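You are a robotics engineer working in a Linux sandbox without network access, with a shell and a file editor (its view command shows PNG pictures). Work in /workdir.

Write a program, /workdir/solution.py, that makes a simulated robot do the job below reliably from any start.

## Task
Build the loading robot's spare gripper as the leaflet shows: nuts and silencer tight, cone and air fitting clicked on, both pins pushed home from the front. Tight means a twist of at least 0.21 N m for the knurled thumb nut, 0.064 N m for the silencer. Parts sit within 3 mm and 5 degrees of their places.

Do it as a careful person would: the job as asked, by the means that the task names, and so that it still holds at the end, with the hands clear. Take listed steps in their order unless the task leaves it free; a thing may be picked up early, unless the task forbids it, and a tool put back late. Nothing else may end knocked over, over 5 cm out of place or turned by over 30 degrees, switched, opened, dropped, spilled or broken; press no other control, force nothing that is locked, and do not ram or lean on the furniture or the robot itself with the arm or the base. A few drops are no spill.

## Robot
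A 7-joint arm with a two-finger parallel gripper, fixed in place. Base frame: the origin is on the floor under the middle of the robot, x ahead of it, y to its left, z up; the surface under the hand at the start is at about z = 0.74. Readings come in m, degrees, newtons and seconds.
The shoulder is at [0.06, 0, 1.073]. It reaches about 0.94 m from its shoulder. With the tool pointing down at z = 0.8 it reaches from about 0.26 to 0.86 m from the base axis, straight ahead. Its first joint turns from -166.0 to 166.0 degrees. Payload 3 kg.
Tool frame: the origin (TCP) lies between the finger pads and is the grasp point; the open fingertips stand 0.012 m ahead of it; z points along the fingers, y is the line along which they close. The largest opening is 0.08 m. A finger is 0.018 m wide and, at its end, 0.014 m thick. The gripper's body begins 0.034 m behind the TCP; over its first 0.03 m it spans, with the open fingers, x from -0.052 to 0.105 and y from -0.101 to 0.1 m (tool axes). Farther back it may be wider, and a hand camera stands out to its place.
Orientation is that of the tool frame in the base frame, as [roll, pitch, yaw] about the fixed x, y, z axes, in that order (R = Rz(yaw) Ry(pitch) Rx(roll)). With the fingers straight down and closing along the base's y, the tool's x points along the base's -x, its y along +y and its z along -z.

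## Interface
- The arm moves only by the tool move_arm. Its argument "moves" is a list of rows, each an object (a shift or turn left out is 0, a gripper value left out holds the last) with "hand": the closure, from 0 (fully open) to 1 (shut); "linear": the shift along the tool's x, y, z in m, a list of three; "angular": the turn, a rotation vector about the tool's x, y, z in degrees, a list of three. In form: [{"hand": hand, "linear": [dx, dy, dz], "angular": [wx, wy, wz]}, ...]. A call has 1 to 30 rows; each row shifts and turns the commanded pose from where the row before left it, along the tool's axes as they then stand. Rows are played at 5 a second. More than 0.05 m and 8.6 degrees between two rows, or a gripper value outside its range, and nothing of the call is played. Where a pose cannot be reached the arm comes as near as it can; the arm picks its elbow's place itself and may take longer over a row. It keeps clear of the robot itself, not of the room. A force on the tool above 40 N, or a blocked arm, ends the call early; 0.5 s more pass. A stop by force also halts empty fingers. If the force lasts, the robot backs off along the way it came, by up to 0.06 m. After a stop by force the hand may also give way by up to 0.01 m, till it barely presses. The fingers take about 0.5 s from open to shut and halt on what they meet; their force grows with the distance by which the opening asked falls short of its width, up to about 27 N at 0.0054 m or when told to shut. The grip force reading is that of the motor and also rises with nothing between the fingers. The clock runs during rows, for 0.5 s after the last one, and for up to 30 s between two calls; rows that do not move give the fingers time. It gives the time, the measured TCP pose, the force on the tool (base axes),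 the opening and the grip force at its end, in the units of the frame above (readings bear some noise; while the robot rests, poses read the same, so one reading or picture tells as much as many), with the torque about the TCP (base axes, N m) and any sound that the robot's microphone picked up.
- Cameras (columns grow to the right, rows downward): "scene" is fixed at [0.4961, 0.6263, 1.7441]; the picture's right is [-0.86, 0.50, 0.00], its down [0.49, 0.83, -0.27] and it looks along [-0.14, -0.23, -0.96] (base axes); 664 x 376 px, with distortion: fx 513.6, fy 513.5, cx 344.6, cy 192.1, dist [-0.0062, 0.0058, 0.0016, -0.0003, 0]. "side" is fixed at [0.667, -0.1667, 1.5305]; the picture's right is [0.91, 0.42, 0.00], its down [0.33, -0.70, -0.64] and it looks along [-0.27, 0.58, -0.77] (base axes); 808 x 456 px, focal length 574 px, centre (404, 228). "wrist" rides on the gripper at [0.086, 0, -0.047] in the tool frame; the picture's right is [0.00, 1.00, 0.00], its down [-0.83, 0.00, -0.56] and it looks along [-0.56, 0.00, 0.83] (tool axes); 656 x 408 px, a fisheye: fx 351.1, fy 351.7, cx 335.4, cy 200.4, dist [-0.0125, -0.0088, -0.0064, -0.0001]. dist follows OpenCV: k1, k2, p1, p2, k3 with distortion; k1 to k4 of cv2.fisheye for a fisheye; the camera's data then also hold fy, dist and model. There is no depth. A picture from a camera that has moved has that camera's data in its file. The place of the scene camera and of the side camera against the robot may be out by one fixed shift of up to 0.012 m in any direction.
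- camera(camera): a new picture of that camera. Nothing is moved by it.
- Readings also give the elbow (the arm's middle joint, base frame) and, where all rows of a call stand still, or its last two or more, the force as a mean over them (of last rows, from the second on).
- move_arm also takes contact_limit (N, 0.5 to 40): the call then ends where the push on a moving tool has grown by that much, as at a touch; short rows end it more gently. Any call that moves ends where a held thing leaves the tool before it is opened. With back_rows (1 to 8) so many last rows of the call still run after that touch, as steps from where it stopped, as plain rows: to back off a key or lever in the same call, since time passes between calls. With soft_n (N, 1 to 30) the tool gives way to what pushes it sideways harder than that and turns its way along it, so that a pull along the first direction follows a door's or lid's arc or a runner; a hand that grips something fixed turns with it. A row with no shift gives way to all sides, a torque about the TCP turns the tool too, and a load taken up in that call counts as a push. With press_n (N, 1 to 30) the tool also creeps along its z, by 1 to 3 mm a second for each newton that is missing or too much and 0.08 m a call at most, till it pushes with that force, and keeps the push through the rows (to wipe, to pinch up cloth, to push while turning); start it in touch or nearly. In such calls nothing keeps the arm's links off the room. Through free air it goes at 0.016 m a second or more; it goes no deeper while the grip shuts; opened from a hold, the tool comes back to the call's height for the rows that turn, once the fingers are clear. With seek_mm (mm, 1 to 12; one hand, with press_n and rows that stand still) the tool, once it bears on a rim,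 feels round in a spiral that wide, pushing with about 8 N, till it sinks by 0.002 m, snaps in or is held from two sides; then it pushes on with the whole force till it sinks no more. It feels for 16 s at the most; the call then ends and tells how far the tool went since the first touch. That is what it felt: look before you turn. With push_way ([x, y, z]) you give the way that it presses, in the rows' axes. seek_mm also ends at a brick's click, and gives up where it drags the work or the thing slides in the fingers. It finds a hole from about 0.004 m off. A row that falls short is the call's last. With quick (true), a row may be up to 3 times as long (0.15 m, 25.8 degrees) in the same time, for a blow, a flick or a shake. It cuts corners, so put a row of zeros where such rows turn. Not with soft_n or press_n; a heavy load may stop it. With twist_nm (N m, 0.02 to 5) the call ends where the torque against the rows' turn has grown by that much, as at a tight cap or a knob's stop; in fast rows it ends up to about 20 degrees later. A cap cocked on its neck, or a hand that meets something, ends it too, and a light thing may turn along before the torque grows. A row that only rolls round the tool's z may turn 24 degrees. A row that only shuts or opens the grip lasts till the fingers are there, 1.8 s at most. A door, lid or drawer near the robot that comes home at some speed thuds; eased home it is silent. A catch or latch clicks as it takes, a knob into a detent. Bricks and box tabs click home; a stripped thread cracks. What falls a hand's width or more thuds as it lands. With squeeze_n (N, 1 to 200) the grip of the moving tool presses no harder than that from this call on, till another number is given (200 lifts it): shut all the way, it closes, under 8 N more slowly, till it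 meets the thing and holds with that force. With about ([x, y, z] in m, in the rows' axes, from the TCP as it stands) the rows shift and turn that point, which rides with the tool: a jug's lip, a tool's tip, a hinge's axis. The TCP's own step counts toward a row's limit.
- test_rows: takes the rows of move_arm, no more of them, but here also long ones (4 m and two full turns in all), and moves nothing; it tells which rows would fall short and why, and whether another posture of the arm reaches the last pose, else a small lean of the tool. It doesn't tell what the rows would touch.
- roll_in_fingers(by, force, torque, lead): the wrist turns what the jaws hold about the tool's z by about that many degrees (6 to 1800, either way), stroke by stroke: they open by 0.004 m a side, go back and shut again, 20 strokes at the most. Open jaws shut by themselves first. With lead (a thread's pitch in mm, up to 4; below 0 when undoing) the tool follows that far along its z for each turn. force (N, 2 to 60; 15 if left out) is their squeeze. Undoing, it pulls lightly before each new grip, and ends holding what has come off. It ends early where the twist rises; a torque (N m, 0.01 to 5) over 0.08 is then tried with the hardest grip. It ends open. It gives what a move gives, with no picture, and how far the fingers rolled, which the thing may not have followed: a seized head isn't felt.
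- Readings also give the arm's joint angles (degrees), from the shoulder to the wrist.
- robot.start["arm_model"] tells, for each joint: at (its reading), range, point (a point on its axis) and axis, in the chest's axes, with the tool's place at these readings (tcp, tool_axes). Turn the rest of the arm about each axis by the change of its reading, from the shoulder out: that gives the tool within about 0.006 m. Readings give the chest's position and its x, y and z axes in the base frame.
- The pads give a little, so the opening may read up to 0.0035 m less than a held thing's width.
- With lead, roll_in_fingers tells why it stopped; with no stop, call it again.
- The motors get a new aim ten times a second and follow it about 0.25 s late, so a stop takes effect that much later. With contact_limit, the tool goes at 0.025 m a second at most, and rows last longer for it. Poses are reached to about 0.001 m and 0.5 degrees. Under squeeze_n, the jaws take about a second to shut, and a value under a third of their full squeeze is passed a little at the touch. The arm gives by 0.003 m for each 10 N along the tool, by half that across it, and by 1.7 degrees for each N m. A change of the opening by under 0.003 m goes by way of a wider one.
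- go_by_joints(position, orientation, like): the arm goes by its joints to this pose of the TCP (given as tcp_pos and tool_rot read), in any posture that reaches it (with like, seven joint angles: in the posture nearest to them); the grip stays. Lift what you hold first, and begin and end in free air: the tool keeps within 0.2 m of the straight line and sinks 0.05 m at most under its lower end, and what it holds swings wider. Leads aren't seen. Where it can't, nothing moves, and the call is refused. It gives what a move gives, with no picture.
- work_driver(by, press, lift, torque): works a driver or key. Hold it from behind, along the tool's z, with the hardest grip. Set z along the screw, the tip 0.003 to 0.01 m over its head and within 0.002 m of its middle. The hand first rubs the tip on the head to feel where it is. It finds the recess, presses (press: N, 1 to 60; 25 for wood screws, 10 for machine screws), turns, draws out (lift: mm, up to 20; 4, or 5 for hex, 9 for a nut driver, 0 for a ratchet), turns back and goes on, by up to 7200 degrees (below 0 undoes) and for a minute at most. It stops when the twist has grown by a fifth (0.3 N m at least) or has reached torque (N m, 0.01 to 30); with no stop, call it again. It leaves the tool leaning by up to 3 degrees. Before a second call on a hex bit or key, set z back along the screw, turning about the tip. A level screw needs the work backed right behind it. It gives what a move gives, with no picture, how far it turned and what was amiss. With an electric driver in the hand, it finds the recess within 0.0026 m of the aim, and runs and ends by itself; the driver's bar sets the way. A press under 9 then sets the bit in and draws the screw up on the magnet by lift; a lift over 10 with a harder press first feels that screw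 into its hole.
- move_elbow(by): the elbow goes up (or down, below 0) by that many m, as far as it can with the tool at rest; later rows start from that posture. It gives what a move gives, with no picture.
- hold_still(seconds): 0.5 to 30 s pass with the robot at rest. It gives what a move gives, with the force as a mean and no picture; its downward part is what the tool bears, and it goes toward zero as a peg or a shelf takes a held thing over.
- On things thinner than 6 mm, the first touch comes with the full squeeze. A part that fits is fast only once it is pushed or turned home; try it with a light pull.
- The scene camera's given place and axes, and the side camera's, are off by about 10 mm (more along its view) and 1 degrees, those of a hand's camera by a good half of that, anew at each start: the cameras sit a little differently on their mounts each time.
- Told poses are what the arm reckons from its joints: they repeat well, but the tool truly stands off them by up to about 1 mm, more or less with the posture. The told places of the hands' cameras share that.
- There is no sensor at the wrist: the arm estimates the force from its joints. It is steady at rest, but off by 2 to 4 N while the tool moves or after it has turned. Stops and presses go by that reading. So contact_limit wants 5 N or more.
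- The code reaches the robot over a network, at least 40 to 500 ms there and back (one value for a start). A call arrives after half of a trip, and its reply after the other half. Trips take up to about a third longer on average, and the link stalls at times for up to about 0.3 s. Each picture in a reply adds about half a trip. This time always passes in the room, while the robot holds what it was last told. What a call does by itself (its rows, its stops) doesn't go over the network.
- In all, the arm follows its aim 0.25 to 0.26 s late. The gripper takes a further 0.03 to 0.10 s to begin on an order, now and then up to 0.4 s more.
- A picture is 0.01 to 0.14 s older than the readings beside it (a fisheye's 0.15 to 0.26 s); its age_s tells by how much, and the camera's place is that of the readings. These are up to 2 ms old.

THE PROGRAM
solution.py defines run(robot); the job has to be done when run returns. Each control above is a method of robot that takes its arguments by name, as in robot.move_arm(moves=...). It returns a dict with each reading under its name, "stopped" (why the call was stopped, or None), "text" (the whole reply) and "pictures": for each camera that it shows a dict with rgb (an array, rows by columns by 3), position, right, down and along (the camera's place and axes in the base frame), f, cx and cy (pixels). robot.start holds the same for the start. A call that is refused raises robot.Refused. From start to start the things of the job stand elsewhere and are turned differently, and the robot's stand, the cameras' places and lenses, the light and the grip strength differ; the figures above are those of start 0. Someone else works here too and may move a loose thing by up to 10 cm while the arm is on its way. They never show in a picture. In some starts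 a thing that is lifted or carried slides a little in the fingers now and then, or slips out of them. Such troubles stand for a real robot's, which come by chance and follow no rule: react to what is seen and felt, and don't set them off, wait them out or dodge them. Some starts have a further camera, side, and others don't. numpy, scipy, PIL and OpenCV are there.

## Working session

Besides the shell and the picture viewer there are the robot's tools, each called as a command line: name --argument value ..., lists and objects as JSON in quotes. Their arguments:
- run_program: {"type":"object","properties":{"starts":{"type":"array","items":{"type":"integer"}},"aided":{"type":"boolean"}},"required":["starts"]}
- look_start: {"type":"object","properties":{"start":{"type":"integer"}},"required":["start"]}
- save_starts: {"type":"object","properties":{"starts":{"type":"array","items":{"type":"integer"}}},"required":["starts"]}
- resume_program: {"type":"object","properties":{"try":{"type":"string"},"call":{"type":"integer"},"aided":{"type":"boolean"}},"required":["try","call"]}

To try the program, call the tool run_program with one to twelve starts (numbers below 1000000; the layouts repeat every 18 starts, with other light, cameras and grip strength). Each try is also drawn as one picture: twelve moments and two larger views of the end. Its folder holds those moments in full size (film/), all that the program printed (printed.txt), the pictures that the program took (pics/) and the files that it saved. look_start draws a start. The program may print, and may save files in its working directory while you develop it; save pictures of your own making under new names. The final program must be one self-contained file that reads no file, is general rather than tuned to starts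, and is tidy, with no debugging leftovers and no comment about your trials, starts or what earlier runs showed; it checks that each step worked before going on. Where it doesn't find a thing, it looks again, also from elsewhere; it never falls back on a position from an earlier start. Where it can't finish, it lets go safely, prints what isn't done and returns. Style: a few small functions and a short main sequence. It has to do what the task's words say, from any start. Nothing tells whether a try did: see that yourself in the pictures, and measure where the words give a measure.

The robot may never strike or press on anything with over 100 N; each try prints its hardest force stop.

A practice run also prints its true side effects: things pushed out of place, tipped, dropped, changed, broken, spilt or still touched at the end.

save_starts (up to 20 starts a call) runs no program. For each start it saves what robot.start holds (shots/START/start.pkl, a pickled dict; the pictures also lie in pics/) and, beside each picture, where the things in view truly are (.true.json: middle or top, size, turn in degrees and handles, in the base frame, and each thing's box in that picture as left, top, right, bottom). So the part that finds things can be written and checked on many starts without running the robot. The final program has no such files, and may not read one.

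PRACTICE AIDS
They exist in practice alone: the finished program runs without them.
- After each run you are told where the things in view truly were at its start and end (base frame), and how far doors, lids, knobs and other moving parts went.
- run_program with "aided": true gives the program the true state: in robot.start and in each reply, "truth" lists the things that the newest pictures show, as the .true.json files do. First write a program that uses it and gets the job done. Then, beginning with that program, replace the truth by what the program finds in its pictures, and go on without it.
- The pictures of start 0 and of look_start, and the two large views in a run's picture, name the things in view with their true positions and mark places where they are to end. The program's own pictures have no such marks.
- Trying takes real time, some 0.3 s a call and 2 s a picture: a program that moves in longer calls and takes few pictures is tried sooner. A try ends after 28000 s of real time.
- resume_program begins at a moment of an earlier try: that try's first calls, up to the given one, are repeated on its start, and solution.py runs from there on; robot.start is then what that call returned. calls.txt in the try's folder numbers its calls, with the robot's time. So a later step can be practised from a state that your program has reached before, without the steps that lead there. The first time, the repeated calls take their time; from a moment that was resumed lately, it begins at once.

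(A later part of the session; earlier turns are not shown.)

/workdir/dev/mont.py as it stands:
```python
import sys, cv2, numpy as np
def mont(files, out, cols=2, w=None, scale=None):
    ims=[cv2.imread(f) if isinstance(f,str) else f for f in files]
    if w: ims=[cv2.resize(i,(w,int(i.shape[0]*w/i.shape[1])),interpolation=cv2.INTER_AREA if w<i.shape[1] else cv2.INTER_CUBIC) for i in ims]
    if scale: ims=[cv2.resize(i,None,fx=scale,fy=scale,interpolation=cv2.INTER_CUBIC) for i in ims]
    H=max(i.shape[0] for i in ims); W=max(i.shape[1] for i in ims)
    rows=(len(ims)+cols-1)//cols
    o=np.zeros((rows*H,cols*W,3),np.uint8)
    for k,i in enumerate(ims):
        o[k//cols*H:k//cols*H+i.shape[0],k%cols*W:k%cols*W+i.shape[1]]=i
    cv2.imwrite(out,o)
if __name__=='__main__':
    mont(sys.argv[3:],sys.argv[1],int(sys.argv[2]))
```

```bash
cd /workdir && cat src/f_find.py src/g_steps.py src/h_plan.py
```

```text
# ---------------------------------------------------------------- finding the parts

@functools.cache
def rests(kind):
    """The poses in which a part can rest on a level surface, the upright one first."""
    shape = SHAPES[kind]
    planes = ConvexHull(shape.corners).equations
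    feet = shape.mass - (planes @ np.r_[shape.mass, 1])[:, None] * planes[:, :3]
    poses = {}
    for *down, height in planes[(feet @ planes[:, :3].T + planes[:, 3]).max(1) < 0.01]:
        axes = Rotation.align_vectors([-Z], [down])[0].as_matrix()
        poses[round(down[2], 1), round(abs(down[0])) if kind in FLAT_SIDED else 0] = frame(axes, -height * Z)
    return [poses[key] for key in sorted(poses) if key[0] < 1 or kind not in EITHER_END_UP + ('pad',)]


def key_solid(kind):
    """The piece of a part that is easiest to spot."""
    solids = [solid for solid in SHAPES[kind].solids if solid.volume > 800]
    return min(solids, key=lambda solid: COLOURS.index(solid.colour))


def ground(points, fixtures):
    """Bench points raised onto the plates that lie there, and which of them are clear of the leaflet."""
    points, clear = points.copy(), np.ones(points.shape[:-1], bool)
    for fixture in fixtures:
        plate = fixture.shape.solids[0].corners
        local = carry(inv(fixture.pose), points)[..., :2]
        over = ((local > plate.min(0)[:2] - 2) & (local < plate.max(0)[:2] + 2)).all(-1)
        if fixture.kind == 'leaflet':
            clear &= ~over
        else:
            points[over, 2] = carry(fixture.pose, plate)[:, 2].max()
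    return points, clear


def patches(views, colour, points, clear):
    """The groups of clear bench points over which most pictures show a colour."""
    share = np.zeros(points.shape[:2])
    for height in (5, 13, 35) if colour == 'blue' else (5, 13):
        votes, count = 0, 0.05
        for view in views:
            stain, seen = view.stain(COLOURS.index(colour), points + height * Z)
            weight = seen * np.minimum(300 / norm(points - view.pose[:3, 3], axis=2), 1.2) ** 4
            votes, count = votes + stain * weight, count + weight
        share = np.maximum(share, votes / count * clear)
    for contour in cv2.findContours(np.uint8(share > 0.58), cv2.RETR_EXTERNAL, cv2.CHAIN_APPROX_NONE)[0]:
        area = cv2.drawContours(np.zeros(share.shape, np.uint8), [contour], 0, 1, -1)
        if 4 <= area.sum() < 3000:
            yield points[cv2.dilate(area, np.ones((3, 3))) > 0]


def best_views(views, point, count=4):
    """A few pictures that show a point from near by, and from different sides."""
    left, chosen = [view for view in views if view.shows(view.project(point))], []

    def cost(view):
        sight = view.pose[:3, 3] - point
        alike = max([unit(sight) @ unit(other.pose[:3, 3] - point) for other in chosen], default=0)
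        return norm(sight) + 150 * max(alike, 0) ** 8 + 100 * (not view.shows(view.project(point + circle(35))).all())

    while left and len(chosen) < count:
        chosen.append(min(left, key=cost))
        left.remove(chosen[-1])
    return chosen


def best_fit(views, kind, poses, spots, band):
    """The thing whose colours match best among the poses, each moved to each of the spots."""
    middle, best = spots.mean(0), Thing(kind, poses[0], -1)
    for pose in poses:
        score = np.subtract(*colour_match(views, SHAPES[kind], shift(*middle) @ pose, spots - middle, band))
        if score.max() > best.score:
            best = Thing(kind, shift(*spots[score.argmax()]) @ pose, score.max())
    return best


def closer(views, thing, band):
    """A thing found with a wide band round its outline, found again with a narrow one."""
    spin = 100 * band / np.ptp(thing.shape.corners, axis=0).max()
    poses = [turn(z=yaw) @ shift(*-thing.middle) @ thing.pose for yaw in np.linspace(-1.5, 1.5, 7) * spin]
    reach = (-1.5 * band, 1.51 * band)
    return best_fit(views, thing.kind, poses, grid(shift(*thing.middle), reach, reach, band * 0.3).reshape(-1, 3), 2.5)


def refined(views, thing, pivot, spread, reaches=(5, 3, 2, 1.5)):
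    """The thing laid on the pictures' edges, with a score for how well edges and colours agree.

    spread tells how far it may be shifted along and turned about the axes of the pivot.
    """
    def pose(x):
        return pivot @ nudge(x) @ inv(pivot) @ thing.pose

    x, share = fit(lambda x: [(view, thing.shape, inv(view.pose) @ pose(x)) for view in views], spread, reaches)
    return Thing(thing.kind, pose(x), (share + np.subtract(*colour_match(views, thing.shape, pose(x)))[0]) / 2)


def stands(thing):
    return abs(thing.pose[2, 2]) > 0.97


def at_rest(views, thing, floor):
    """A resting thing refined, as far as its support leaves it free."""
    on_bench = stands(thing) and carry(thing.pose, thing.shape.corners)[:, 2].min() < floor + 1
    lean = 0.02 if stands(thing) else 2.5
    return refined(views, thing, shift(*thing.middle), [4, 4, 0.1 if on_bench else 1.5, lean, lean, 5])


def guesses(views, kind, spots):
    """For each way that a part can rest, its likeliest pose with its key solid over one of the spots."""
    size = np.ptp(SHAPES[kind].corners, axis=0).max()
    band = np.clip(size / 25, 2.2, 8)
    spots = spots[np.unique((spots / (1.3 * band)).round(), axis=0, return_index=True)[1]]
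    for rest in rests(kind):
        rest = shift(*-carry(rest, key_solid(kind).corners.mean(0))[:2]) @ rest
        upright = abs(rest[2, 2]) > 0.97
        turns = 1 if upright and kind not in FLAT_SIDED else 180 if upright else 360
        yaws = np.arange(0, turns, min(230 * band / size, 20))
        thing = best_fit(views, kind, [turn(z=yaw) @ rest for yaw in yaws], spots, band)
        if thing.score > 0.3:
            yield closer(views, thing, band) if band > 2.5 else thing


def parts_on(views, kinds, spots, floor):
    """What may stand on a patch of spots; where the best guess leaves many of them bare, more is looked for there."""
    for _ in range(3):
        near_by = best_views(views, spots.mean(0) + 15 * Z)
        rough = sorted((thing for kind in kinds for thing in guesses(near_by[:3], kind, spots)), key=lambda t: -t.score)
        fine = [at_rest(near_by, thing, floor) for thing in rough[:5] if thing.score > rough[0].score - 0.25]
        yield from fine
        if not fine:
            break
        best = max(fine, key=lambda thing: thing.score)
        spots = spots[cKDTree(carry(best.pose, best.shape.skin)[:, :2]).query(spots[:, :2])[0] > 9]
        if len(spots) < 20:
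            break


def find_parts(views, wanted, points, fixtures, known=()):
    """The parts on the bench points that match best: of each kind, as many as are wanted at the most."""
    floor, found, parts = points[0, 0, 2], [], []
    points, clear = ground(points, fixtures)
    for colour in {key_solid(kind).colour for kind in wanted}:
        kinds = [kind for kind in wanted if key_solid(kind).colour == colour]
        for spots in patches(views, colour, points, clear & ((colour != 'grey') | (points[..., 2] < floor + 20))):
            found += parts_on(views, kinds, spots, floor)
    for thing in sorted(found, key=lambda thing: -thing.score - 0.03 * (thing.pose[2, 2] > 0.97)):
        free = not any(thing.overlaps(other) for other in parts + list(known))
        if free and thing.score > 0.42 and sum(part.kind == thing.kind for part in parts) < wanted[thing.kind]:
            parts.append(thing)
    return parts


def find_fixture(views, kind, base, xs, ys):
    """A rack or the leaflet, which stand roughly square to the base within the given part of its frame."""
    poses = [turn(z=heading(base[:3, 0]) + yaw) for yaw in range(-20, 21, 4)]
    spots = grid(base @ shift(z=BENCH), xs, ys, 12.0).reshape(-1, 3)
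    return at_rest(views, closer(views, best_fit(views, kind, poses, spots, 9), 9), spots[0, 2])


# ---------------------------------------------------------------- the leaflet

# A part enters its host at depth over its seat, and the hand can take it to within short of the seat.
Step = namedtuple('Step', 'kind seat host depth short')
STEPS = [Step('fitting', shift(-PORT_X, PORT_Y, -8.8), 'base', 9, 0),
         Step('silencer', shift(PORT_X, PORT_Y, -8.8), 'base', 9, 3.3),
         Step('collar', shift(z=0.3), 'base', 17.5, 0),
         Step('barrel', shift(z=8.3), 'base', 9.5, 0),
         Step('piston', shift(z=16.3), 'barrel', 50, 0),
         Step('spring', shift(z=30.3), 'piston', 98, 42),
         Step('head', shift(z=67.3), 'base', 61, 0),
         *[Step('nut', shift(s * STUD_X, 0, 81.3), 'base', 9, 7.3) for s in SIDES],
         Step('bush', shift(z=69.3), 'piston', 59, 0),
         Step('cone', shift(z=114.3), 'piston', 14, 0),
         *[Step('jaw', shift(s * POCKET_X, 0, 81.3), 'head', 22, 0) for s in SIDES],
         *[Step('pin', shift(s * POCKET_X, 25.9, 92.3) @ turn(x=90), 'head', 48, 0) for s in SIDES],
         *[Step('pad', shift(s * POCKET_X, 0, 136.3), 'jaw', 30, 0) for s in SIDES]]
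CLICKING = ('fitting', 'cone')

# The TCP's height on the seated part, the turn it takes to seat it, the squeeze (N) and the twist (N m) to end at.
Thread = namedtuple('Thread', 'height turn squeeze twist')
THREADS = {'silencer': Thread(28.5, 950, 20, 0.15), 'nut': Thread(22, 2100, 30, 0.27)}


# ---------------------------------------------------------------- choosing a grip

FINGER = Solid('', [(sx * x, y, z) for sx in SIDES for z, x, ys in ((12.2, 9.2, (0, 14)), (-34, 11, (0, 27))) for y in ys])
BODY = [Solid('', [(sx * x, sy * 102, z) for sx in SIDES for sy in SIDES for z, x in ((-34, 19), (-108, 32))]),
        block('', (-53, -20), (-17, 17), (-84, -45)),
        Solid('', [(x, sy * 14, z) for sy in SIDES for x, z in ((74, -62), (96, -48), (110, -70), (88, -84))]),
        Solid('', [(x, sy * 6, z) for sy in SIDES for x, z in ((20, -93), (20, -104), (80, -68), (84, -79))]),
        Solid('', np.vstack([circle(r, z, 12) for r, z in ((46, -108), (94, -112), (94, -150))])),
        Solid('', np.vstack([circle(62, z, 12) for z in (-150, -280)]))]
FOREARM = Solid('', [(x + u, y, v) for x, y in ((0, -70), (0, 150), (-250, -70), (-250, 110)) for u, v, _ in circle(66, n=12)])
HAND_SKIN = np.vstack([solid.skin(20) for solid in BODY] + finger_corners(FULL_OPENING) + finger_corners(0))
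FOREARM_SKIN = FOREARM.skin(25)

# For each part: its width for fingers that close along its x and along its y, and the heights on it at which the
# TCP may lie. A part that stands upright is taken at the first of them.
GRIPS = {
    'fitting': [(None, 15.8, (24, 27, 20, 16, 12, 8, 5, 3))],
    'silencer': [(None, 17, (24, 22, 18, 14, 10, 6))],
    'collar': [(None, 50.6, (14, 4))],
    'barrel': [(None, 46.8, (46, 30))],
    'piston': [(None, 11.8, (99, 70, 45))],
    'spring': [(None, 20.4, (30, 24, 16))],
    'head': [(None, 44, (33,))],
    'nut': [(None, 28.6, (20, 14))],
    'bush': [(None, 24.6, (34, 29, 22))],
    'cone': [(None, 24, (14, 9))],
    'jaw': [(8, 31.6, (74, 60, 46, 33)), (11.8, 23, (10,))],
    'pin': [(None, 15, (66, 71, 60, 54)), (None, 5.8, (36, 28, 20))],
    'pad': [(16.8, 40.8, (27, 17))],
}
SLACK = 9.0

Plan = namedtuple('Plan', 'cost hand held width end')


def lean(T):
    """How far the fingers point away from straight down."""
    return np.degrees(np.arccos(np.clip(-T[2, 2], -1, 1)))


def forearm_at(T):
    """Roughly where the forearm ends with the tool at T: x runs along it, y along the wrist's hinge."""
    flange = carry(T, [0, 0, -210])
    out = flange - SHOULDER
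    span = norm(out) - 75
    slope = np.arcsin(out[2] / norm(out)) - np.arccos(np.clip((span ** 2 + 48200) / (786 * span), -1, 1)) - 0.21
    along = np.r_[np.cos(slope) * unit(out[:2]), np.sin(slope)]
    hinge = unit(np.cross(along, T[:3, 2]))
    return frame(np.c_[along, hinge, np.cross(along, hinge)], flange + 88 * np.cross(hinge, T[:3, 2]))


def alike(kind, pose):
    """The poses in which a part is just the same, turned about its axis."""
    if kind in FLAT_SIDED:
        return [pose, pose @ turn(z=180)]
    return [pose @ turn(z=heading(pose[2, :2]) + angle) for angle in range(0, 360, 15)]


def near(points, T):
    """The points that a hand at T may meet, thinned out beyond the fingers' reach."""
    distance = norm(points[:, :2] - T[:2, 3], axis=1)
    return np.vstack([points[distance < 75], points[(distance >= 75) & (distance < 330)][::3]])


def crowding(T, width, obstacles, floor, own=np.zeros((0, 3))):
    """A cost that grows as the hand at T, open by SLACK or shut on a width, comes near to things.

    It is infinite where the hand would touch them. The points of own may lie between the fingers.
    """
    points = carry(inv(T), obstacles)
    out = abs(points[:, 1]) - width / 2
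    by_fingers = FINGER.clearance(np.c_[points[:, 0], out - np.clip(out, 0, SLACK / 2), points[:, 2]], 15)
    if by_fingers < 1.2 or fingertip_height(T, width) < floor + 1.9:
        return np.inf
    points = np.vstack([points[points[:, 2] < -10], carry(inv(T), own)])
    by_body = min(min(solid.clearance(points, 25), carry(T, solid.corners)[:, 2].min() - floor) for solid in BODY)
    by_body = min(by_body, FOREARM.clearance(carry(inv(forearm_at(T)), obstacles[obstacles[:, 2] > T[2, 3]]), 25))
    return 6 * np.exp(-by_fingers / 3) + 10 * np.exp(-by_body / 7) if by_body > 3 else np.inf


def leaning(T):
    return 3 * (lean(T) > 4) + (lean(T) / 30) ** 2 if lean(T) < 62 else np.inf


def strain(T):
    """A cost for leaning, and for poses near the ends of the arm's range."""
    stretch = max(norm(carry(T, [0, 0, -210]) - SHOULDER) - 720, 0)
    return leaning(T) + ((wrist_roll(T) + 25) / 130) ** 2 + stretch / 25 if abs(wrist_roll(T)) < 145 else np.inf


def fingertip_height(T, width):
    return carry(T, FINGER.corners * [1, 0, 1])[:, 2].min() - abs(T[2, 1]) * (width / 2 + 18)


def holds(thing):
    """The ways for the fingers to close on a thing, as (cost, hand in the thing's frame, skew, width).

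    With a skew (a sideways lean and a yaw), the fingers come askew to a lying thing and turn it to suit them.
    """
    flat, first = thing.kind in FLAT_SIDED, GRIPS[thing.kind][0][2][0]
    skews = [(0, 0), (0, -15), (0, 15), (-15, 0), (15, 0)][:1 if stands(thing) else 5 if flat else 3]
    for *widths, heights in GRIPS[thing.kind]:
        heights = [z for z in heights if z == first or thing.pose[2, 2] < 0.97]
        for z, yaw, tilt, skew in itertools.product(heights, range(0, 360 if flat else 1, 90), range(-180, 180, 5), skews):
            width = widths[yaw % 180 == 0]
            if width and not (any(skew) and tilt % 15):
                yield abs(z - first) / 8 + 8 * any(skew), hand_at((27 * (thing.kind == 'head'), 0, z), yaw, tilt), skew, width


def best_grip(thing, hands, skew, width, obstacles, floor):
    """The cheapest of some hand poses on a thing, each raised as far as need be: (cost, pose, the same unskewed)."""
    best, own = (np.inf, None, None), carry(thing.pose, thing.shape.skin[::3])
    for T in sorted(hands, key=strain):
        askew = turn(*(skew[0] * np.cross(T[:3, 1], Z) + skew[1] * Z) @ T[:3, :3])
        bite = T[2, 3] - fingertip_height(T, width)
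        for lift in np.arange(4 if stands(thing) else bite - 2.5, max(floor + 2 + bite - T[2, 3], 0) - 0.1, -1.0):
            square = shift(z=lift) @ T
            cost = strain(square @ askew) + (lift / 3 if stands(thing) else 12 * np.exp((lift - bite + 2) / 2.5))
            cost += crowding(square @ askew, width, obstacles, floor, own)
            if np.isinf(cost) or stands(thing) and cost > best[0] + 1.4:
                break
            best = min(best, (cost, square @ askew, square), key=lambda option: option[0])
    return best


def best_end(held, width, ends, depth, obstacles, floor):
    """The cheapest of the end poses for a held part that comes to it from depth away along its z: (cost, end)."""
    best = np.inf, None
    for end in sorted(ends, key=lambda end: strain(end @ inv(held))):
        cost = strain(end @ inv(held))
        for by in (0, depth / 2):
            if cost < best[0]:
                cost += crowding(end @ shift(z=by) @ inv(held), width, obstacles, floor) / 2
        best = min(best, (cost, end), key=lambda option: option[0])
    return best


def plans(thing, ends, depth, obstacles, floor):
    """Ways to grip a thing and to bring it to one of the end poses, the cheapest first."""
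    here, there, poses = near(obstacles, thing.pose), near(obstacles, ends[0]), np.array(alike(thing.kind, thing.pose))
    options, found = [], []
    for extra, hand, skew, width in holds(thing):
        hands = [T for T in poses @ hand if T[2, 2] < -0.6 and abs(T[2, 1]) < 0.12]
        if hands:
            last = min(np.array(ends) @ inv(thing.pose) @ hands[0], key=lambda T: T[2, 2])
            options.append((extra + leaning(hands[0]) + leaning(last), extra, hands, skew, width))
    for least, extra, hands, skew, width in sorted(options, key=lambda option: option[0]) + [(np.inf,) * 5]:
        found.sort(key=lambda plan: plan.cost)
        while found and found[0].cost <= least + 2:
            yield found.pop(0)
        if np.isinf(least):
            return
        cost, hand, square = best_grip(thing, hands, skew, width, here, floor)
        if np.isfinite(cost):
            held = inv(square) @ thing.pose
            more, end = best_end(held, width, ends, depth, there, floor)
            found += [Plan(extra + cost + more, hand, held, width, end)] * bool(np.isfinite(more))
```

```bash
cd /workdir && cat src/i_cell.py src/j_handle.py src/k_build.py
```

```text
# ---------------------------------------------------------------- the bench

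# Where in the base's frame to look for what stands round it, and for the parts.
FIXTURES = {'stand': ((180, 350), (0, 150)), 'rack': ((140, 300), (-200, -50)), 'leaflet': ((-200, 200), (80, 340))}
WORKPLACE = (-480, 460), (-270, 330)


def relief(points, cell=5.0, margin=25.0):
    """A function that gives the height of the highest of the points within margin of a place."""
    low = points[:, :2].min(0) - 2 * margin
    heights = np.zeros(((points[:, :2].max(0) + 2 * margin - low) / cell).astype(int), np.float32)
    np.maximum.at(heights, tuple(((points[:, :2] - low) / cell).astype(int).T), points[:, 2])
    heights = cv2.dilate(heights, cv2.getStructuringElement(cv2.MORPH_ELLIPSE, (int(2 * margin / cell) + 1,) * 2))
    return lambda at: heights[tuple(np.clip(((at[:, :2] - low) / cell).astype(int), 0, np.array(heights.shape) - 1).T)]


class Cell:
    """What is known of the bench: the base and what stands round it, the loose parts and the built ones."""

    def __init__(self, arm):
        rough = search_base(arm)
        views = circle_base(arm, rough)
        for pose in overview(rough):
            arm.travel(pose, rough[2, 3] + 200)
            views.append(arm.look())
        self.arm, (self.base, arm.mount) = arm, calibrate(views, rough)
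        arm.mat = mat_colour([arm.view(view.picture, view.opening) for view in views], self.base)
        views = [arm.view(view.picture, view.opening) for view in views]
        self.floor = self.base[2, 3] + BENCH
        self.built, self.loose, self.load, self.lost_at = [Thing('base', self.base)], [], None, self.base[:3, 3]
        self.fixtures = [find_fixture(views[5:], kind, self.base, *where) for kind, where in FIXTURES.items()]
        self.take_stock(views, *WORKPLACE)

    def missing(self):
        return Counter(KIT) - Counter(thing.kind for thing in self.built + self.loose)

    def take_stock(self, views, xs, ys):
        """Looks for the missing parts in a rectangle of the base's frame."""
        points = grid(self.base @ shift(z=BENCH), xs, ys, 3.0)
        self.loose += find_parts(views, self.missing(), points, self.built[:1] + self.fixtures, self.built + self.loose)

    def search(self, kind):
        """Looks for a part round where it was lost, and then all over the bench."""
        x, y, _ = carry(inv(self.base), self.lost_at)
        around = [overlook(self.base, x + dx, min(y + dy, 30), -12) for dx, dy in ((-90, 20), (0, -130), (90, 20))]
        views = self.views_from(around)
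        self.take_stock(views, (x - 150, x + 150), (y - 150, y + 150))
        if self.missing()[kind]:
            self.take_stock(views + self.views_from(overview(self.base)), *WORKPLACE)

    def views_from(self, poses):
        return [self.look_from(pose) for pose in poses]

    def look_from(self, pose):
        self.go(pose)
        return self.arm.look()

    def obstacles(self, but=None):
        things = [thing for thing in self.fixtures + self.built + self.loose if thing is not but]
        return np.vstack([carry(thing.pose, thing.shape.skin) for thing in things])

    def go(self, target):
        """Takes the hand over all that is in the way to the target, or to as near over it as is safely clear."""
        arm, height_at = self.arm, relief(self.obstacles())
        hand = HAND_SKIN if self.load is None else np.vstack([HAND_SKIN, carry(self.load.held, self.load.shape.skin[::5])])
        way, needs = [arm.pose] + between(arm.pose, target, 30.0, 8.0), []
        for T in way:
            points = np.vstack([carry(T, hand), carry(forearm_at(T), FOREARM_SKIN)])
            needs.append(T[2, 3] + 12 + max(np.maximum(height_at(points), self.floor) - points[:, 2]))
        needs = maximum_filter1d(needs, 3)
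        if self.load is None:
            needs[:-1] = np.maximum(needs[:-1], self.floor + 135)
        heights = np.minimum(np.maximum.accumulate(needs), np.maximum.accumulate(needs[::-1])[::-1])
        way = [raised(T, z) for T, z in zip(way, heights)]
        done = arm.move(way[0], *way)
        self.check_load()
        if not done:
            raise Trouble('the arm did not get to where it was sent')

    def check_load(self):
        if self.load and self.arm.opening < self.load.width - 6:
            kind, self.load, self.lost_at = self.load.kind, None, self.arm.pose[:3, 3]
            raise Trouble(f'the {kind} slipped out of the fingers')

    def free_spots(self, thing):
        """A few places on the bench with room round them, not far from a thing."""
        spots = grid(self.base @ shift(z=BENCH), (-360, 380), (-200, 110), 15.0).reshape(-1, 3)
        room = cKDTree(self.obstacles(thing)[:, :2]).query(spots[:, :2])[0]
        merit = np.minimum(room, 85) - 0.05 * norm(spots - thing.middle, axis=1)
        for _ in range(4):
            yield spots[merit.argmax()]
            merit[norm(spots - spots[merit.argmax()], axis=1) < 90] = -np.inf


# ---------------------------------------------------------------- handling a part

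class Load:
    """A part in the fingers; held is its pose in the tool's frame."""

    def __init__(self, kind, held, width):
        self.kind, self.shape, self.held, self.width = kind, SHAPES[kind], held, width

    def hand_for(self, pose):
        return pose @ inv(self.held)


def ends_of(cell, step):
    return alike(step.kind, cell.base @ step.seat @ shift(z=step.short))


def plan_for(cell, thing, ends, depth):
    """The cheapest plan that the arm can carry out, or None."""
    for plan in itertools.islice(plans(thing, ends, depth, cell.obstacles(thing), cell.floor), 6):
        last, height = plan.end @ inv(plan.held), cell.floor + 180
        if cell.arm.reaches(raised(plan.hand, height), plan.hand, raised(plan.hand, height), raised(last, height), last):
            return plan


def moved_to(thing, spot, yaw):
    """The pose of a thing that is turned about the vertical and set down just over a spot of the bench."""
    pose = turn(z=yaw) @ shift(*-thing.middle) @ thing.pose
    return shift(*spot + Z * (1 - carry(pose, thing.shape.corners)[:, 2].min())) @ pose


def detour(cell, thing, step):
    """A plan to set a part down where, and how, it can be taken up for its step."""
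    upside_down = thing.pose[2, 2] < -0.7
    resting = Thing(thing.kind, rests(thing.kind)[1]) if upside_down else thing
    for spot in cell.free_spots(thing):
        options = []
        for pose in [moved_to(resting, spot, yaw) for yaw in range(0, 360, 30)]:
            onward = plans(Thing(thing.kind, pose), ends_of(cell, step), step.depth, cell.obstacles(thing), cell.floor)
            options += [(plan.cost, pose) for plan in itertools.islice(onward, 1)]
        least = min([cost for cost, _ in options], default=0)
        plan = options and plan_for(cell, thing, [pose for cost, pose in options if cost < least + 2], 0)
        if plan:
            return plan
    raise Trouble(f'the fingers cannot get at the {thing.kind}')


def look_closely(cell, thing, hand):
    """Looks at a loose part from over where the hand is to take it and updates its pose; False if it is gone."""
    yaw = wrist_roll(hand) + heading(hand[:3, 3] - SHOULDER) + 45
    view = cell.look_from(hand_at(hand[:3, 3] + 55 * Z, yaw))
    view.screens = [other for other in cell.loose + cell.built if other is not thing and norm(other.middle - thing.middle) < 160]
    seen = max((at_rest([view], guess, cell.floor) for guess in (thing, closer([view], thing, 6))), key=lambda t: t.score)
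    thing.pose, moved = seen.pose, norm(seen.middle - thing.middle)
    return seen.score > (0.35 if moved < 2.5 else 0.55)


def locate(cell, step):
    """The loose part that is easiest to take for a step, freshly looked at."""
    for _ in range(3):
        if cell.missing()[step.kind]:
            cell.search(step.kind)
        options = [(next(plans(thing, ends_of(cell, step), step.depth - step.short, cell.obstacles(thing), cell.floor),
                         Plan(np.inf, hand_at(thing.middle, heading(thing.middle - SHOULDER)), None, None, None)), thing)
                   for thing in cell.loose if thing.kind == step.kind]
        if options:
            plan, thing = min(options, key=lambda option: option[0].cost)
            if look_closely(cell, thing, plan.hand):
                return thing
            cell.loose.remove(thing)
            cell.lost_at = thing.middle
    raise Trouble(f'the {step.kind} is not to be found')


def grasp(cell, thing, plan):
    """Comes down on a part and closes the fingers on it."""
    arm = cell.arm
    if abs(gap(arm.pose, plan.hand)[3:]).max() > 3 or norm((arm.pose - plan.hand)[:2, 3]) > 6:
        cell.go(shift(z=30) @ plan.hand)
    arm.grip(plan.width + SLACK)
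    arm.move(raised(plan.hand, arm.pose[2, 3]))
    if arm.feel(plan.hand, step=5):
        arm.settle(plan.hand)
    elif arm.pose[2, 3] - plan.hand[2, 3] < 4:
        arm.move(shift(z=2) @ arm.pose)
    else:
        raise Trouble(f'the fingers met something over the {thing.kind}')
    for _ in range(2):
        off = gap(arm.pose, plan.hand) * [1, 0, 1, 0, 1, 0]
        if arm.grip(0) and arm.move(arm.pose) and -4 < arm.opening - plan.width < 1.8:
            cell.loose = [other for other in cell.loose if other is not thing]
            cell.load = Load(thing.kind, nudge(off) @ plan.held, plan.width)
            return
        arm.grip(plan.width + SLACK)
        arm.move(shift(z=1.5) @ arm.pose)
    raise Trouble(f'the fingers did not close on the {thing.kind}')


def regard(cell):
    """Looks how the load sits in the fingers now, for it may have slid."""
    arm, load = cell.arm, cell.load
    view = arm.look()
    slides = [nudge([0, 0, z, 0, pitch, 0]) for z in (0, 4, 9) for pitch in (0, -8, 8)]
    seen = [refined([view], Thing(load.kind, arm.pose @ slide @ load.held), arm.pose, [1.5, 0.2, 2, 0.3, 4, 0.3])
            for slide in slides]
    best = max(seen, key=lambda thing: thing.score + 0.05 * (thing is seen[0]))
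    if best.score > 0.35:
        load.held = inv(arm.pose) @ best.pose


def bring(cell, pose):
    """Lifts the load out of where it stands and carries it to over a pose."""
    cell.arm.move(shift(z=20) @ cell.arm.pose, step=10)
    cell.check_load()
    cell.go(cell.load.hand_for(pose))


def release(cell, way):
    """Opens the fingers and draws them off the load along a way."""
    arm, load = cell.arm, cell.load
    arm.grip(load.width + (6 if load.kind == 'nut' else SLACK))
    cell.load = None
    arm.move(shift(*way * 28) @ arm.pose, step=10)


def set_down(cell, pose):
    arm, load = cell.arm, cell.load
    bring(cell, shift(z=20) @ pose)
    regard(cell)
    arm.move(raised(load.hand_for(pose), arm.pose[2, 3]))
    if not arm.feel(load.hand_for(pose), step=4):
        arm.move(shift(z=1.5) @ arm.pose)
    cell.check_load()
    cell.loose.append(Thing(load.kind, shift(z=-1) @ pose))
    release(cell, Z)


def fetch(cell, step):
    """Takes up the part for a step, by way of another place if need be. Returns the pose that it is to get to."""
    for _ in range(4):
        thing = locate(cell, step)
        plan = plan_for(cell, thing, ends_of(cell, step), step.depth - step.short)
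        if plan:
            grasp(cell, thing, plan)
            return plan.end @ shift(z=-step.short)
        plan = detour(cell, thing, step)
        grasp(cell, thing, plan)
        set_down(cell, plan.end)
    raise Trouble(f'the {step.kind} cannot be turned upright')


# ---------------------------------------------------------------- fitting a part

def way_left(cell, seat):
    """How far the load still is from its seat."""
    cell.check_load()
    return (inv(seat) @ cell.arm.pose @ cell.load.held)[2, 3]


def push_home(cell, step, seat):
    """Pushes the load on toward its seat, feeling round where it bears on a rim; False if it stays stuck."""
    arm, enough = cell.arm, 6 if step.kind in CLICKING + ('silencer',) else step.short + 1.5
    for _ in range(3):
        if way_left(cell, seat) > step.short - 2:
            arm.feel(shift(*seat[:3, 2] * (step.short - 3 - way_left(cell, seat))) @ arm.pose)
        if way_left(cell, seat) < enough:
            return True
        arm.press(-seat[:3, 2], 10, seek_mm=3)
    return way_left(cell, seat) < enough + 1


def insert(cell, step, seat):
    """Carries the load to the mouth of its place and puts it in."""
    arm, load, mouth = cell.arm, cell.load, seat @ shift(z=step.depth + 8)
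    bring(cell, mouth)
    for _ in range(3):
        regard(cell)
        arm.move(raised(load.hand_for(mouth), arm.pose[2, 3]), load.hand_for(mouth), step=15)
        arm.settle(load.hand_for(mouth))
        if push_home(cell, step, seat):
            return
        arm.move(shift(*seat[:3, 2] * (step.depth + 8 - way_left(cell, seat))) @ arm.pose, step=8)
    raise Trouble(f'the {step.kind} does not go into its place')


def click(cell, seat):
    """Presses the load in till it clicks; False if it does not."""
    for force in (15, 24):
        if 'snap' not in cell.arm.sounds:
            cell.arm.press(-seat[:3, 2], force)
    return 'snap' in cell.arm.sounds


def swing(cell, step):
    """The hand's pose on a seated screw part from which it has the most room to turn clockwise, and by how much."""
    seat, width = cell.base @ step.seat, GRIPS[step.kind][0][1]
    point, obstacles = carry(seat, [0, 0, THREADS[step.kind].height]), near(cell.obstacles(), seat)
    hands = [hand_at(point, heading(point - SHOULDER) + 45 + roll) for roll in range(120, -121, -10)]
    runs = itertools.groupby(hands, lambda T: crowding(T, width, obstacles, cell.floor) < 7)
    best = max((list(run) for free, run in runs if free), key=len, default=[])
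    if len(best) < 4:
        raise Trouble(f'there is no room to turn the {step.kind}')
    return best[0], 10 * (len(best) - 1)


def start_thread(cell, step, angle):
    """Turns the load into its thread under a light push, and tries with a light pull whether it has caught."""
    arm = cell.arm
    for _ in range(3):
        start, axis = arm.pose, shift(*(arm.pose @ cell.load.held)[:3, 3])
        arm.press(-Z, 5, axis @ turn(z=-angle) @ inv(axis) @ start)
        before = arm.pose[2, 3]
        arm.move(shift(z=4) @ arm.pose, step=2, rest=2)
        if arm.pose[2, 3] - before < 2.2:
            arm.move(shift(z=-4) @ arm.pose, step=2)
            return
        arm.move(shift(z=4) @ start)
        cell.check_load()
        arm.press(-Z, 10, seek_mm=3)
    arm.move(shift(z=step.depth + 5) @ arm.pose, step=8)
    raise Trouble(f'the thread of the {step.kind} does not catch')


def screw(cell, step):
    """Screws the load down stroke by stroke; False if it does not get tight."""
    arm, thread, (first, angle) = cell.arm, THREADS[step.kind], swing(cell, step)
    turned, stops = min(angle, wrist_roll(arm.pose) - wrist_roll(first) + angle), 0
    start_thread(cell, step, turned)
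    while turned < thread.turn + 900:
        arm.grip(cell.load.width + 6)
        arm.roll(wrist_roll(arm.pose) - wrist_roll(first))
        arm.move(shift(z=step.short * max(1 - turned / thread.turn, 0)) @ first)
        arm.grip(0, thread.squeeze)
        cell.check_load()
        before = wrist_roll(arm.pose)
        stops = 0 if arm.roll(angle, twist_nm=thread.twist) else stops + 1
        turned += before - wrist_roll(arm.pose)
        if stops >= (2 if turned > thread.turn else 6):
            return True
    return False


def fasten(cell, step, seat):
    """Makes the inserted load fast in the way that it needs; False if that is still to do."""
    if step.kind in THREADS:
        return lean(cell.arm.pose) < 8 and screw(cell, step)
    if step.kind in CLICKING:
        return click(cell, seat)
    if step.kind != 'spring':
        cell.arm.press(-seat[:3, 2], 12)
    return True


def inspect(cell, step):
    """Looks at a step's place from the front: how far the part stands off its seat, or None if it is not there."""
    seat, shape = cell.base @ step.seat, SHAPES[step.kind]
    top = carry(seat, [0, 0, shape.corners[:, 2].max() - 10])
    view = cell.look_from(looking_at(top, 140, heading(cell.base[:3, 1]), 0 if step.kind == 'spring' else 20))
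    view.screens = cell.built
    seen = [refined([view], Thing(step.kind, seat @ shift(z=by)), seat, [0.7, 0.7, 2, 0.7, 0.7, 0.7], (4, 2.5, 1.5))
            for by in np.arange(0, step.depth + 3, 4.0)]
    best = max(seen, key=lambda thing: thing.score + 0.08 * (thing is seen[0]))
    return (inv(seat) @ best.pose)[2, 3] if best.score > 0.35 else None


def take_hold(cell, step, proud):
    """Grips a part that stands in its place but is not home yet, and pushes it on. Returns its seat."""
    thing = Thing(step.kind, cell.base @ step.seat @ shift(z=proud))
    plan = plan_for(cell, thing, ends_of(cell, step), 0)
    if plan is None:
        raise Trouble(f'the fingers cannot get at the {step.kind} in its place')
    if step.kind in THREADS:
        hand = shift(z=proud) @ swing(cell, step)[0]
        plan = plan._replace(hand=hand, held=inv(hand) @ thing.pose)
    grasp(cell, thing, plan)
    push_home(cell, step, cell.base @ step.seat)
    return cell.base @ step.seat


def let_go(cell, step):
    """Leaves the load, if there is one, in its place if it has got there, and else on the bench."""
    cell.check_load()
    if cell.load:
        seat, thing = cell.base @ step.seat, Thing(step.kind, cell.arm.pose @ cell.load.held)
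        *aside, left = (inv(seat) @ thing.pose)[:3, 3]
        if norm(aside) < 10 and left < step.depth:
            release(cell, seat[:3, 2])
        else:
            set_down(cell, moved_to(thing, next(cell.free_spots(thing)), 0))


def put_in(cell, step):
    """Fetches the part for a step and inserts it. Returns its seat."""
    seat = fetch(cell, step)
    if step.kind in THREADS and lean(cell.load.hand_for(seat)) < 8:
        seat = seat @ turn(z=wrist_roll(swing(cell, step)[0]) - wrist_roll(cell.load.hand_for(seat)))
    insert(cell, step, seat)
    return seat


def build(cell, step):
    """Does one step of the leaflet, over again till it is seen to have worked."""
    cell.arm.sounds, fast = '', step.kind not in CLICKING + tuple(THREADS)
    for attempt in range(8):
        try:
            let_go(cell, step)
            proud = inspect(cell, step) if attempt else None
            if fast and proud is not None and proud < 2:
                cell.built.append(Thing(step.kind, cell.base @ step.seat))
                return
            fast = fasten(cell, step, put_in(cell, step) if proud is None else take_hold(cell, step, proud))
        except Trouble as trouble:
            print(f'Trying again: {trouble}.')
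    let_go(cell, step)
    raise Trouble(f'the {step.kind} is not in its place')


def run(robot):
    arm, to_do = Arm(robot), list(STEPS)
    try:
        cell = Cell(arm)
        while to_do:
            build(cell, to_do[0])
            to_do.pop(0)
        print('The gripper is built.')
    except Trouble as trouble:
        print(f'Stopped: {trouble}. Not fitted: {", ".join(step.kind for step in to_do)}.')
    arm.move(shift(z=120) @ arm.pose)
    arm.grip(FULL_OPENING)
```

```bash
cd /workdir && cat dev/trace.py dev/fake.py dev/tools.py; ls runs | tail -12; ls runs/012_19 | head
```

```text
# ======== dev tracing (not part of the final program)
import pickle as _pk, time as _tm, traceback as _tb
_K = {'seal collar': 'collar', 'cylinder barrel': 'barrel', 'piston': 'piston', 'return spring': 'spring', 'gripper head': 'head', 'rod bush': 'bush',
      'gripper jaw': 'jaw', 'lock pin': 'pin', 'jaw pad': 'pad', 'drive cone': 'cone', 'knurled thumb nut': 'nut', 'air fitting': 'fitting'}
np.set_printoptions(suppress=True, precision=1, linewidth=200)
class _Rec:
    def __init__(s, r):
        s.r = r; s.start = r.start; s.Refused = r.Refused; s.k = RESUME[1] if RESUME else 0; s.last = r.start; s.truth = r.start.get('truth'); s.log = open('log.txt', 'w'); s.tr = open('trace.txt', 'w'); s.pic = 0; s.states = {}
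    def __getattr__(s, name):
        def f(**kw):
            o = getattr(s.r, name)(**kw); s.k += 1
            if 'tcp_pos' in o: s.last = o
            if name == 'camera': s.truth = o.get('truth'); s.pic = s.k
            lines = [l for l in o['text'].split('\n') if not l.startswith(('chest', 'elbow', 'joints allow', 'truth'))]
            s.log.write(f"#{s.k} {name} n={len(kw.get('moves', []))} { {k: v for k, v in kw.items() if k != 'moves'} } " + ' | '.join(lines)[:900] + '\n'); s.log.flush()
            if name != 'camera' and ('leant' in o['text'] or 'passed its limit' in o['text'] or 'blocked' in o['text'] or 'left the tool' in o['text'] or 'heard' in o['text'] or 'seek_mm' in kw or 'short: row' in o['text'] or 'fell short' in o['text']):
                _say('    !', [l[:150] for l in lines if not l.startswith(('t:', 'tcp', 'tool', 'wrist', 'grip', 'joint', 'mean', 'stops so', 'hardest'))])
            return o
        return f
def _say(*a): print(f'#{_R.k} {_R.last.get("t", 0):.0f}s', *a, file=_R.tr, flush=True)
def _true(thing):
    L = [t for t in _R.truth or [] if _K.get(t['name']) == thing.kind]
    if not L: return ''
    t = min(L, key=lambda t: norm(np.array(t['centre']) * 1000 - thing.middle))
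    return f"err {(thing.middle - np.array(t['centre']) * 1000) @ _C.base[:3, :3]} tilt {t.get('tilt')}"
def _keep(tag, **kw):
    c = _C
    _R.states[_R.k, tag] = dict(base=c.base, mount=c.arm.mount, mat=c.arm.mat, opening=c.arm.opening, pic=_R.pic, pose=c.arm.pose, load=c.load and (c.load.kind, c.load.held, c.load.width), truth=_R.truth,
        **{n: [(t.kind, t.pose) for t in getattr(c, n)] for n in ('built', 'loose', 'fixtures')}, **kw)
    _pk.dump(_R.states, open('states.pkl', 'wb'))
_seen = []
def _wrap(name, before=None, after=None, owner=None):
    g = getattr(owner, name) if owner else globals()[name]
    def f(*a, **k):
        ctx = before(*a, **k) if before else None
        t0 = _tm.process_time(); r = g(*a, **k)
        if after: after(r, ctx, *a, **k)
        return r
    setattr(owner, name, f) if owner else globals().__setitem__(name, f)
def _setc(c, *a):
    global _C; _C = c
def _loc(t): return f'{t.kind}{carry(inv(_C.base), t.middle).round().astype(int).tolist()}' + ('' if t.pose[2, 2] > .97 else f'z{t.pose[2, 2]:.1f}') + f' {t.score:.2f}'
_wrap('refined', after=lambda r, c, *a, **k: _seen.append(r))
_wrap('__init__', _setc, lambda r, c, cell, arm: _say('base', gap(np.eye(4), cell.base), 'mount', gap(np.eye(4), arm.mount)), Cell)
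_wrap('take_stock', lambda c, *a: len(c.loose), lambda r, n, c, *a: _say('  stock', [_loc(t) for t in c.loose[n:] if n or t.pose[2, 2] < .97 or t.score < .55], 'missing', dict(c.missing())), Cell)
_wrap('build', lambda c, s: (_say(s.kind.upper(), 'cpu', round(_tm.process_time())), _keep('build')))
_wrap('plan_for', None, lambda p, _, c, t, e, d: _say('  plan', _loc(t), p and f'c{p.cost:.1f} lean {lean(p.hand):.0f}/{lean(p.end @ inv(p.held)):.0f} roll {wrist_roll(p.hand):.0f}/{wrist_roll(p.end @ inv(p.held)):.0f} w{p.width} at {inv(p.held)[:3, 3]}'))
_wrap('look_closely', lambda c, t, h: t.pose, lambda r, p, c, t, h: (_say('  look', r, [round(float(s.score), 2) for s in _seen[-2:]], 'moved', gap(p, t.pose), _true(t)), _keep('look', before=(t.kind, p), after=t.pose)))
_wrap('grasp', None, lambda r, _, c, t, p: _say('  grasp w', round(c.arm.opening, 1), 'off', gap(p.hand, c.arm.pose), 'F', c.arm.force, 'g', _R.last['grip_force']))
_wrap('regard', lambda c: (_seen.clear(), c.load.held)[1], lambda r, h, c: (_say('  regard', gap(np.eye(4), c.load.held @ inv(h)), round(float(_seen[0].score), 2), round(float(max(s.score for s in _seen)), 2), _true(Thing(c.load.kind, c.arm.pose @ c.load.held))), _keep('regard', before=h)))
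_wrap('way_left', None, lambda r, _, c, seat: _lefts.append(round(float(r), 1)) if not _lefts or abs(_lefts[-1] - r) > .15 else 0)
_lefts = []
_wrap('push_home', lambda *a: _lefts.clear(), lambda r, _, c, s, seat: _say('  push', r, _lefts, 'at', (inv(seat) @ c.arm.pose @ c.load.held)[:3, 3], 'F', c.arm.force))
_wrap('start_thread', None, lambda r, _, c, s, a: _say('  thread caught', round(a), 'left', round(way_left(c, c.base @ s.seat), 1)))
_rolls = []
_wrap('roll', lambda a, *x, **k: wrist_roll(a.pose), lambda r, w, a, *x, **k: k and _rolls.append(f'{w - wrist_roll(a.pose):.0f}{"" if r else "!"}'), Arm)
_wrap('fasten', lambda *a: _rolls.clear(), lambda r, _, c, s, seat: _say('  fasten', r, ' '.join(_rolls), 'left', round(way_left(c, seat), 1) if c.load else None, 'F', c.arm.force))
_wrap('inspect', lambda *a: _seen.clear(), lambda r, _, c, s: (_say('  inspect', r if r is None else round(r, 1), [(round(float((inv(c.base @ s.seat) @ t.pose)[2, 3]), 1), round(float(t.score), 2)) for t in _seen[:1] + sorted(_seen[1:], key=lambda t: -t.score)[:2]], _true(Thing(s.kind, c.base @ s.seat))), _keep('inspect', step=STEPS.index(s) if 0 else [i for i, q in enumerate(STEPS) if q is s][0])))
_wrap('set_down', lambda c, p: _say('  set down at', carry(inv(c.base), p[:3, 3])))
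_print = print
def print(*a, **k):
    if 'file' not in k: _say('>>', *a)
    _print(*a, **k)
_run = run
def run(robot):
    global _R, STEPS; _R = _Rec(robot)
    if RESUME:
        st = _pk.loads(RESUME[0])
        def init(c, arm):
            _setc(c); c.arm, c.base, arm.mount, arm.mat = arm, st['base'], st['mount'], st['mat']; c.floor = c.base[2, 3] + BENCH; c.load = None; c.lost_at = c.base[:3, 3]
            for n in ('built', 'loose', 'fixtures'): setattr(c, n, [Thing(*t) for t in st[n]])
        Cell.__init__ = init; STEPS = STEPS[len(st['built']) - 1:][:RESUME[2]]
    try: _run(_R)
    except Exception: _tb.print_exc(); _say(_tb.format_exc())
"""kinematic stand-in for the robot: catches plain errors; pictures are stale"""
import sys; sys.path.insert(0,'/workdir/dev')
exec(open('/workdir/dev/tools.py').read())
s=int(sys.argv[1]); b,L=pickle.load(open(f'/tmp/found{s}.pkl','rb')); pic=raw(RUNS[s],5)['pic']
class Fake:
    class Refused(Exception): pass
    def __init__(f): f.T=hand_at(carry(b,[0,-100,250]),0); f.w=80; f.start=f.rep(); f.n=0; f.t=0
    def rep(f,**k): return dict(tool_rot=Rotation.from_matrix(f.T[:3,:3]).as_euler('xyz',degrees=True),tcp_pos=f.T[:3,3]/1000,gripper_width=f.w/1000,wrist_force=[0,0,0],text='heard: snap',**k)
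    def move_arm(f,moves,**k):
        assert 1<=len(moves)<=30; f.n+=1; f.t+=.9+.2*len(moves)
        for r in moves:
            l,a=np.array(r.get('linear',[0,0,0]))*1000,np.array(r.get('angular',[0,0,0]))
            assert norm(l)<=50 and (norm(a)<=8.6 or norm(a[:2])+norm(l)==0 and abs(a[2])<=24),(l,a)
            f.T=f.T@nudge(np.r_[l,a]); assert abs(wrist_roll(f.T))<160
            if 'hand' in r: f.w=80*(1-r['hand']) if r['hand']<1 else f.w-9
        return f.rep(stopped='twist' if 'twist_nm' in k else None)
    def test_rows(f,moves): assert len(moves)<=30,len(moves); return dict(text='ok')
    def camera(f,camera):
        C=f.T@CAMERA; return dict(pictures=dict(wrist=dict(pic,position=C[:3,3]/1000,right=C[:3,0],down=C[:3,1],along=C[:3,2])))
def init(c,arm):
    c.arm,c.base=arm,b; c.floor=b[2,3]+BENCH; c.load=None; c.lost_at=b[:3,3]; c.built=[Thing('base',b)]; c.fixtures=[Thing(k,T) for k,T,_ in L[:3]]; c.loose=[Thing(k,T) for k,T,_ in L[3:]]
Cell.__init__=init
refined=lambda v,t,*a:Thing(t.kind,t.pose,0.8); closer=lambda v,t,b:t
def start_thread(*a): pass
Cell.check_load=lambda c:None
_sd=set_down
def set_down(c,p):
    print('  set down',c.load.kind,carry(inv(b),p[:3,3]).round(),(inv(b)@p)[:3,2].round(1),'lean',lean(c.arm.pose).round(),'cpu',round(time.process_time())); _sd(c,p)
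_pf=plan_for
def plan_for(c,t,e,d):
    p=_pf(c,t,e,d)
    if p and not stands(t) and t.kind!='pin' or p and p.cost>17: print('  plan',t.kind,f'c{p.cost:.1f} lean {lean(p.hand):.0f}/{lean(p.end @ inv(p.held)):.0f} at {inv(p.held)[:3, 3].round()}')
    return p
r=Fake(); run(r); print(s,'calls',r.n,'t',round(r.t),'cpu',round(time.process_time()))
import glob,pickle,sys,time,json,os
sys.path.insert(0,'/workdir/dev')
for _f in sorted(glob.glob('/workdir/src/[a-z]_*.py')): exec(compile(open(_f).read(),_f,'exec'))
from mont import mont
np.set_printoptions(suppress=True,precision=2,linewidth=170)
def raw(run,k): return pickle.load(open(f'/workdir/runs/{run}/v{k:03d}.pkl','rb'))
def view(run,k,mount=np.eye(4),mat=np.array([120.,135,115])):
    d=raw(run,k); return View(d['pic'],d['o']['gripper_width']*1000,mount,mat)
def bgr(v): return v.picture['rgb'][...,::-1].astype('uint8').copy()
def overlay(v,items,scale=2,box=None):
    im=cv2.resize(bgr(v),None,fx=scale,fy=scale,interpolation=cv2.INTER_CUBIC); U=[]
    for s,T in items:
        idx,u,n=v.outline(s,inv(v.pose)@T); o=v.edges_of(s,inv(v.pose)@T)[1]; U.append(u)
        for p,oo in zip(u,o): cv2.circle(im,tuple(int(a) for a in (p+.5)*scale*16-8),12,(0,255,255) if oo else (255,0,255),-1,cv2.LINE_AA,4)
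    if box:
        c=(U[0].min(0)+U[0].max(0))/2*scale; c=np.clip(c,box//2,np.array(im.shape[1::-1])-box//2).astype(int)
        im=im[c[1]-box//2:c[1]+box//2,c[0]-box//2:c[0]+box//2]
    return im
RUNS={s:f'011_start{s}' for s in (2,4,5,6,8,9,10,11,13,14,15,16)}
RUNS.update({s:f'005_start{s}' for s in (0,3,7,12)}); RUNS.update({1:'006_start1',17:'006_start17'})
RUNS=dict(sorted(RUNS.items()))
def cal(s): return pickle.load(open(f'/workdir/runs/{RUNS[s]}/cal2.pkl','rb'))
def survey(s):
    base,mount,n=cal(s); V=[view(RUNS[s],k,mount) for k in range(n-14,n)]; mat=mat_colour(V,base); return base,mount,[View(v.picture,v.opening,mount,mat) for v in V]
KIND = {'seal collar': 'collar', 'cylinder barrel': 'barrel', 'piston': 'piston', 'return spring': 'spring', 'gripper head': 'head', 'rod bush': 'bush',
        'gripper jaw': 'jaw', 'lock pin': 'pin', 'jaw pad': 'pad', 'drive cone': 'cone', 'knurled thumb nut': 'nut', 'air fitting': 'fitting'}
def truth(s):
    L={}
    for f in glob.glob(f'/workdir/shots/{s}/pics/*.true.json'):
        for t in json.load(open(f))['things']: L[(t['name'],tuple(t['centre']))]=t
    return list(L.values())
def true_things(s,base):
    L=[]
    for t in truth(s):
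        k=KIND[t['name']]; T=shift(*np.array(t['centre'])*1000)@turn(z=t['yaw'])
        if k=='pin': T=T@turn(x=90)
        L.append((k,T@shift(*-SHAPES[k].middle),t))
    return L
011_start2
011_start4
011_start5
011_start6
011_start8
011_start9
012_start18
012_start19
012_start24
012_start30
012_start31
012_start32ls: cannot access 'runs/012_19': No such file or directory
```

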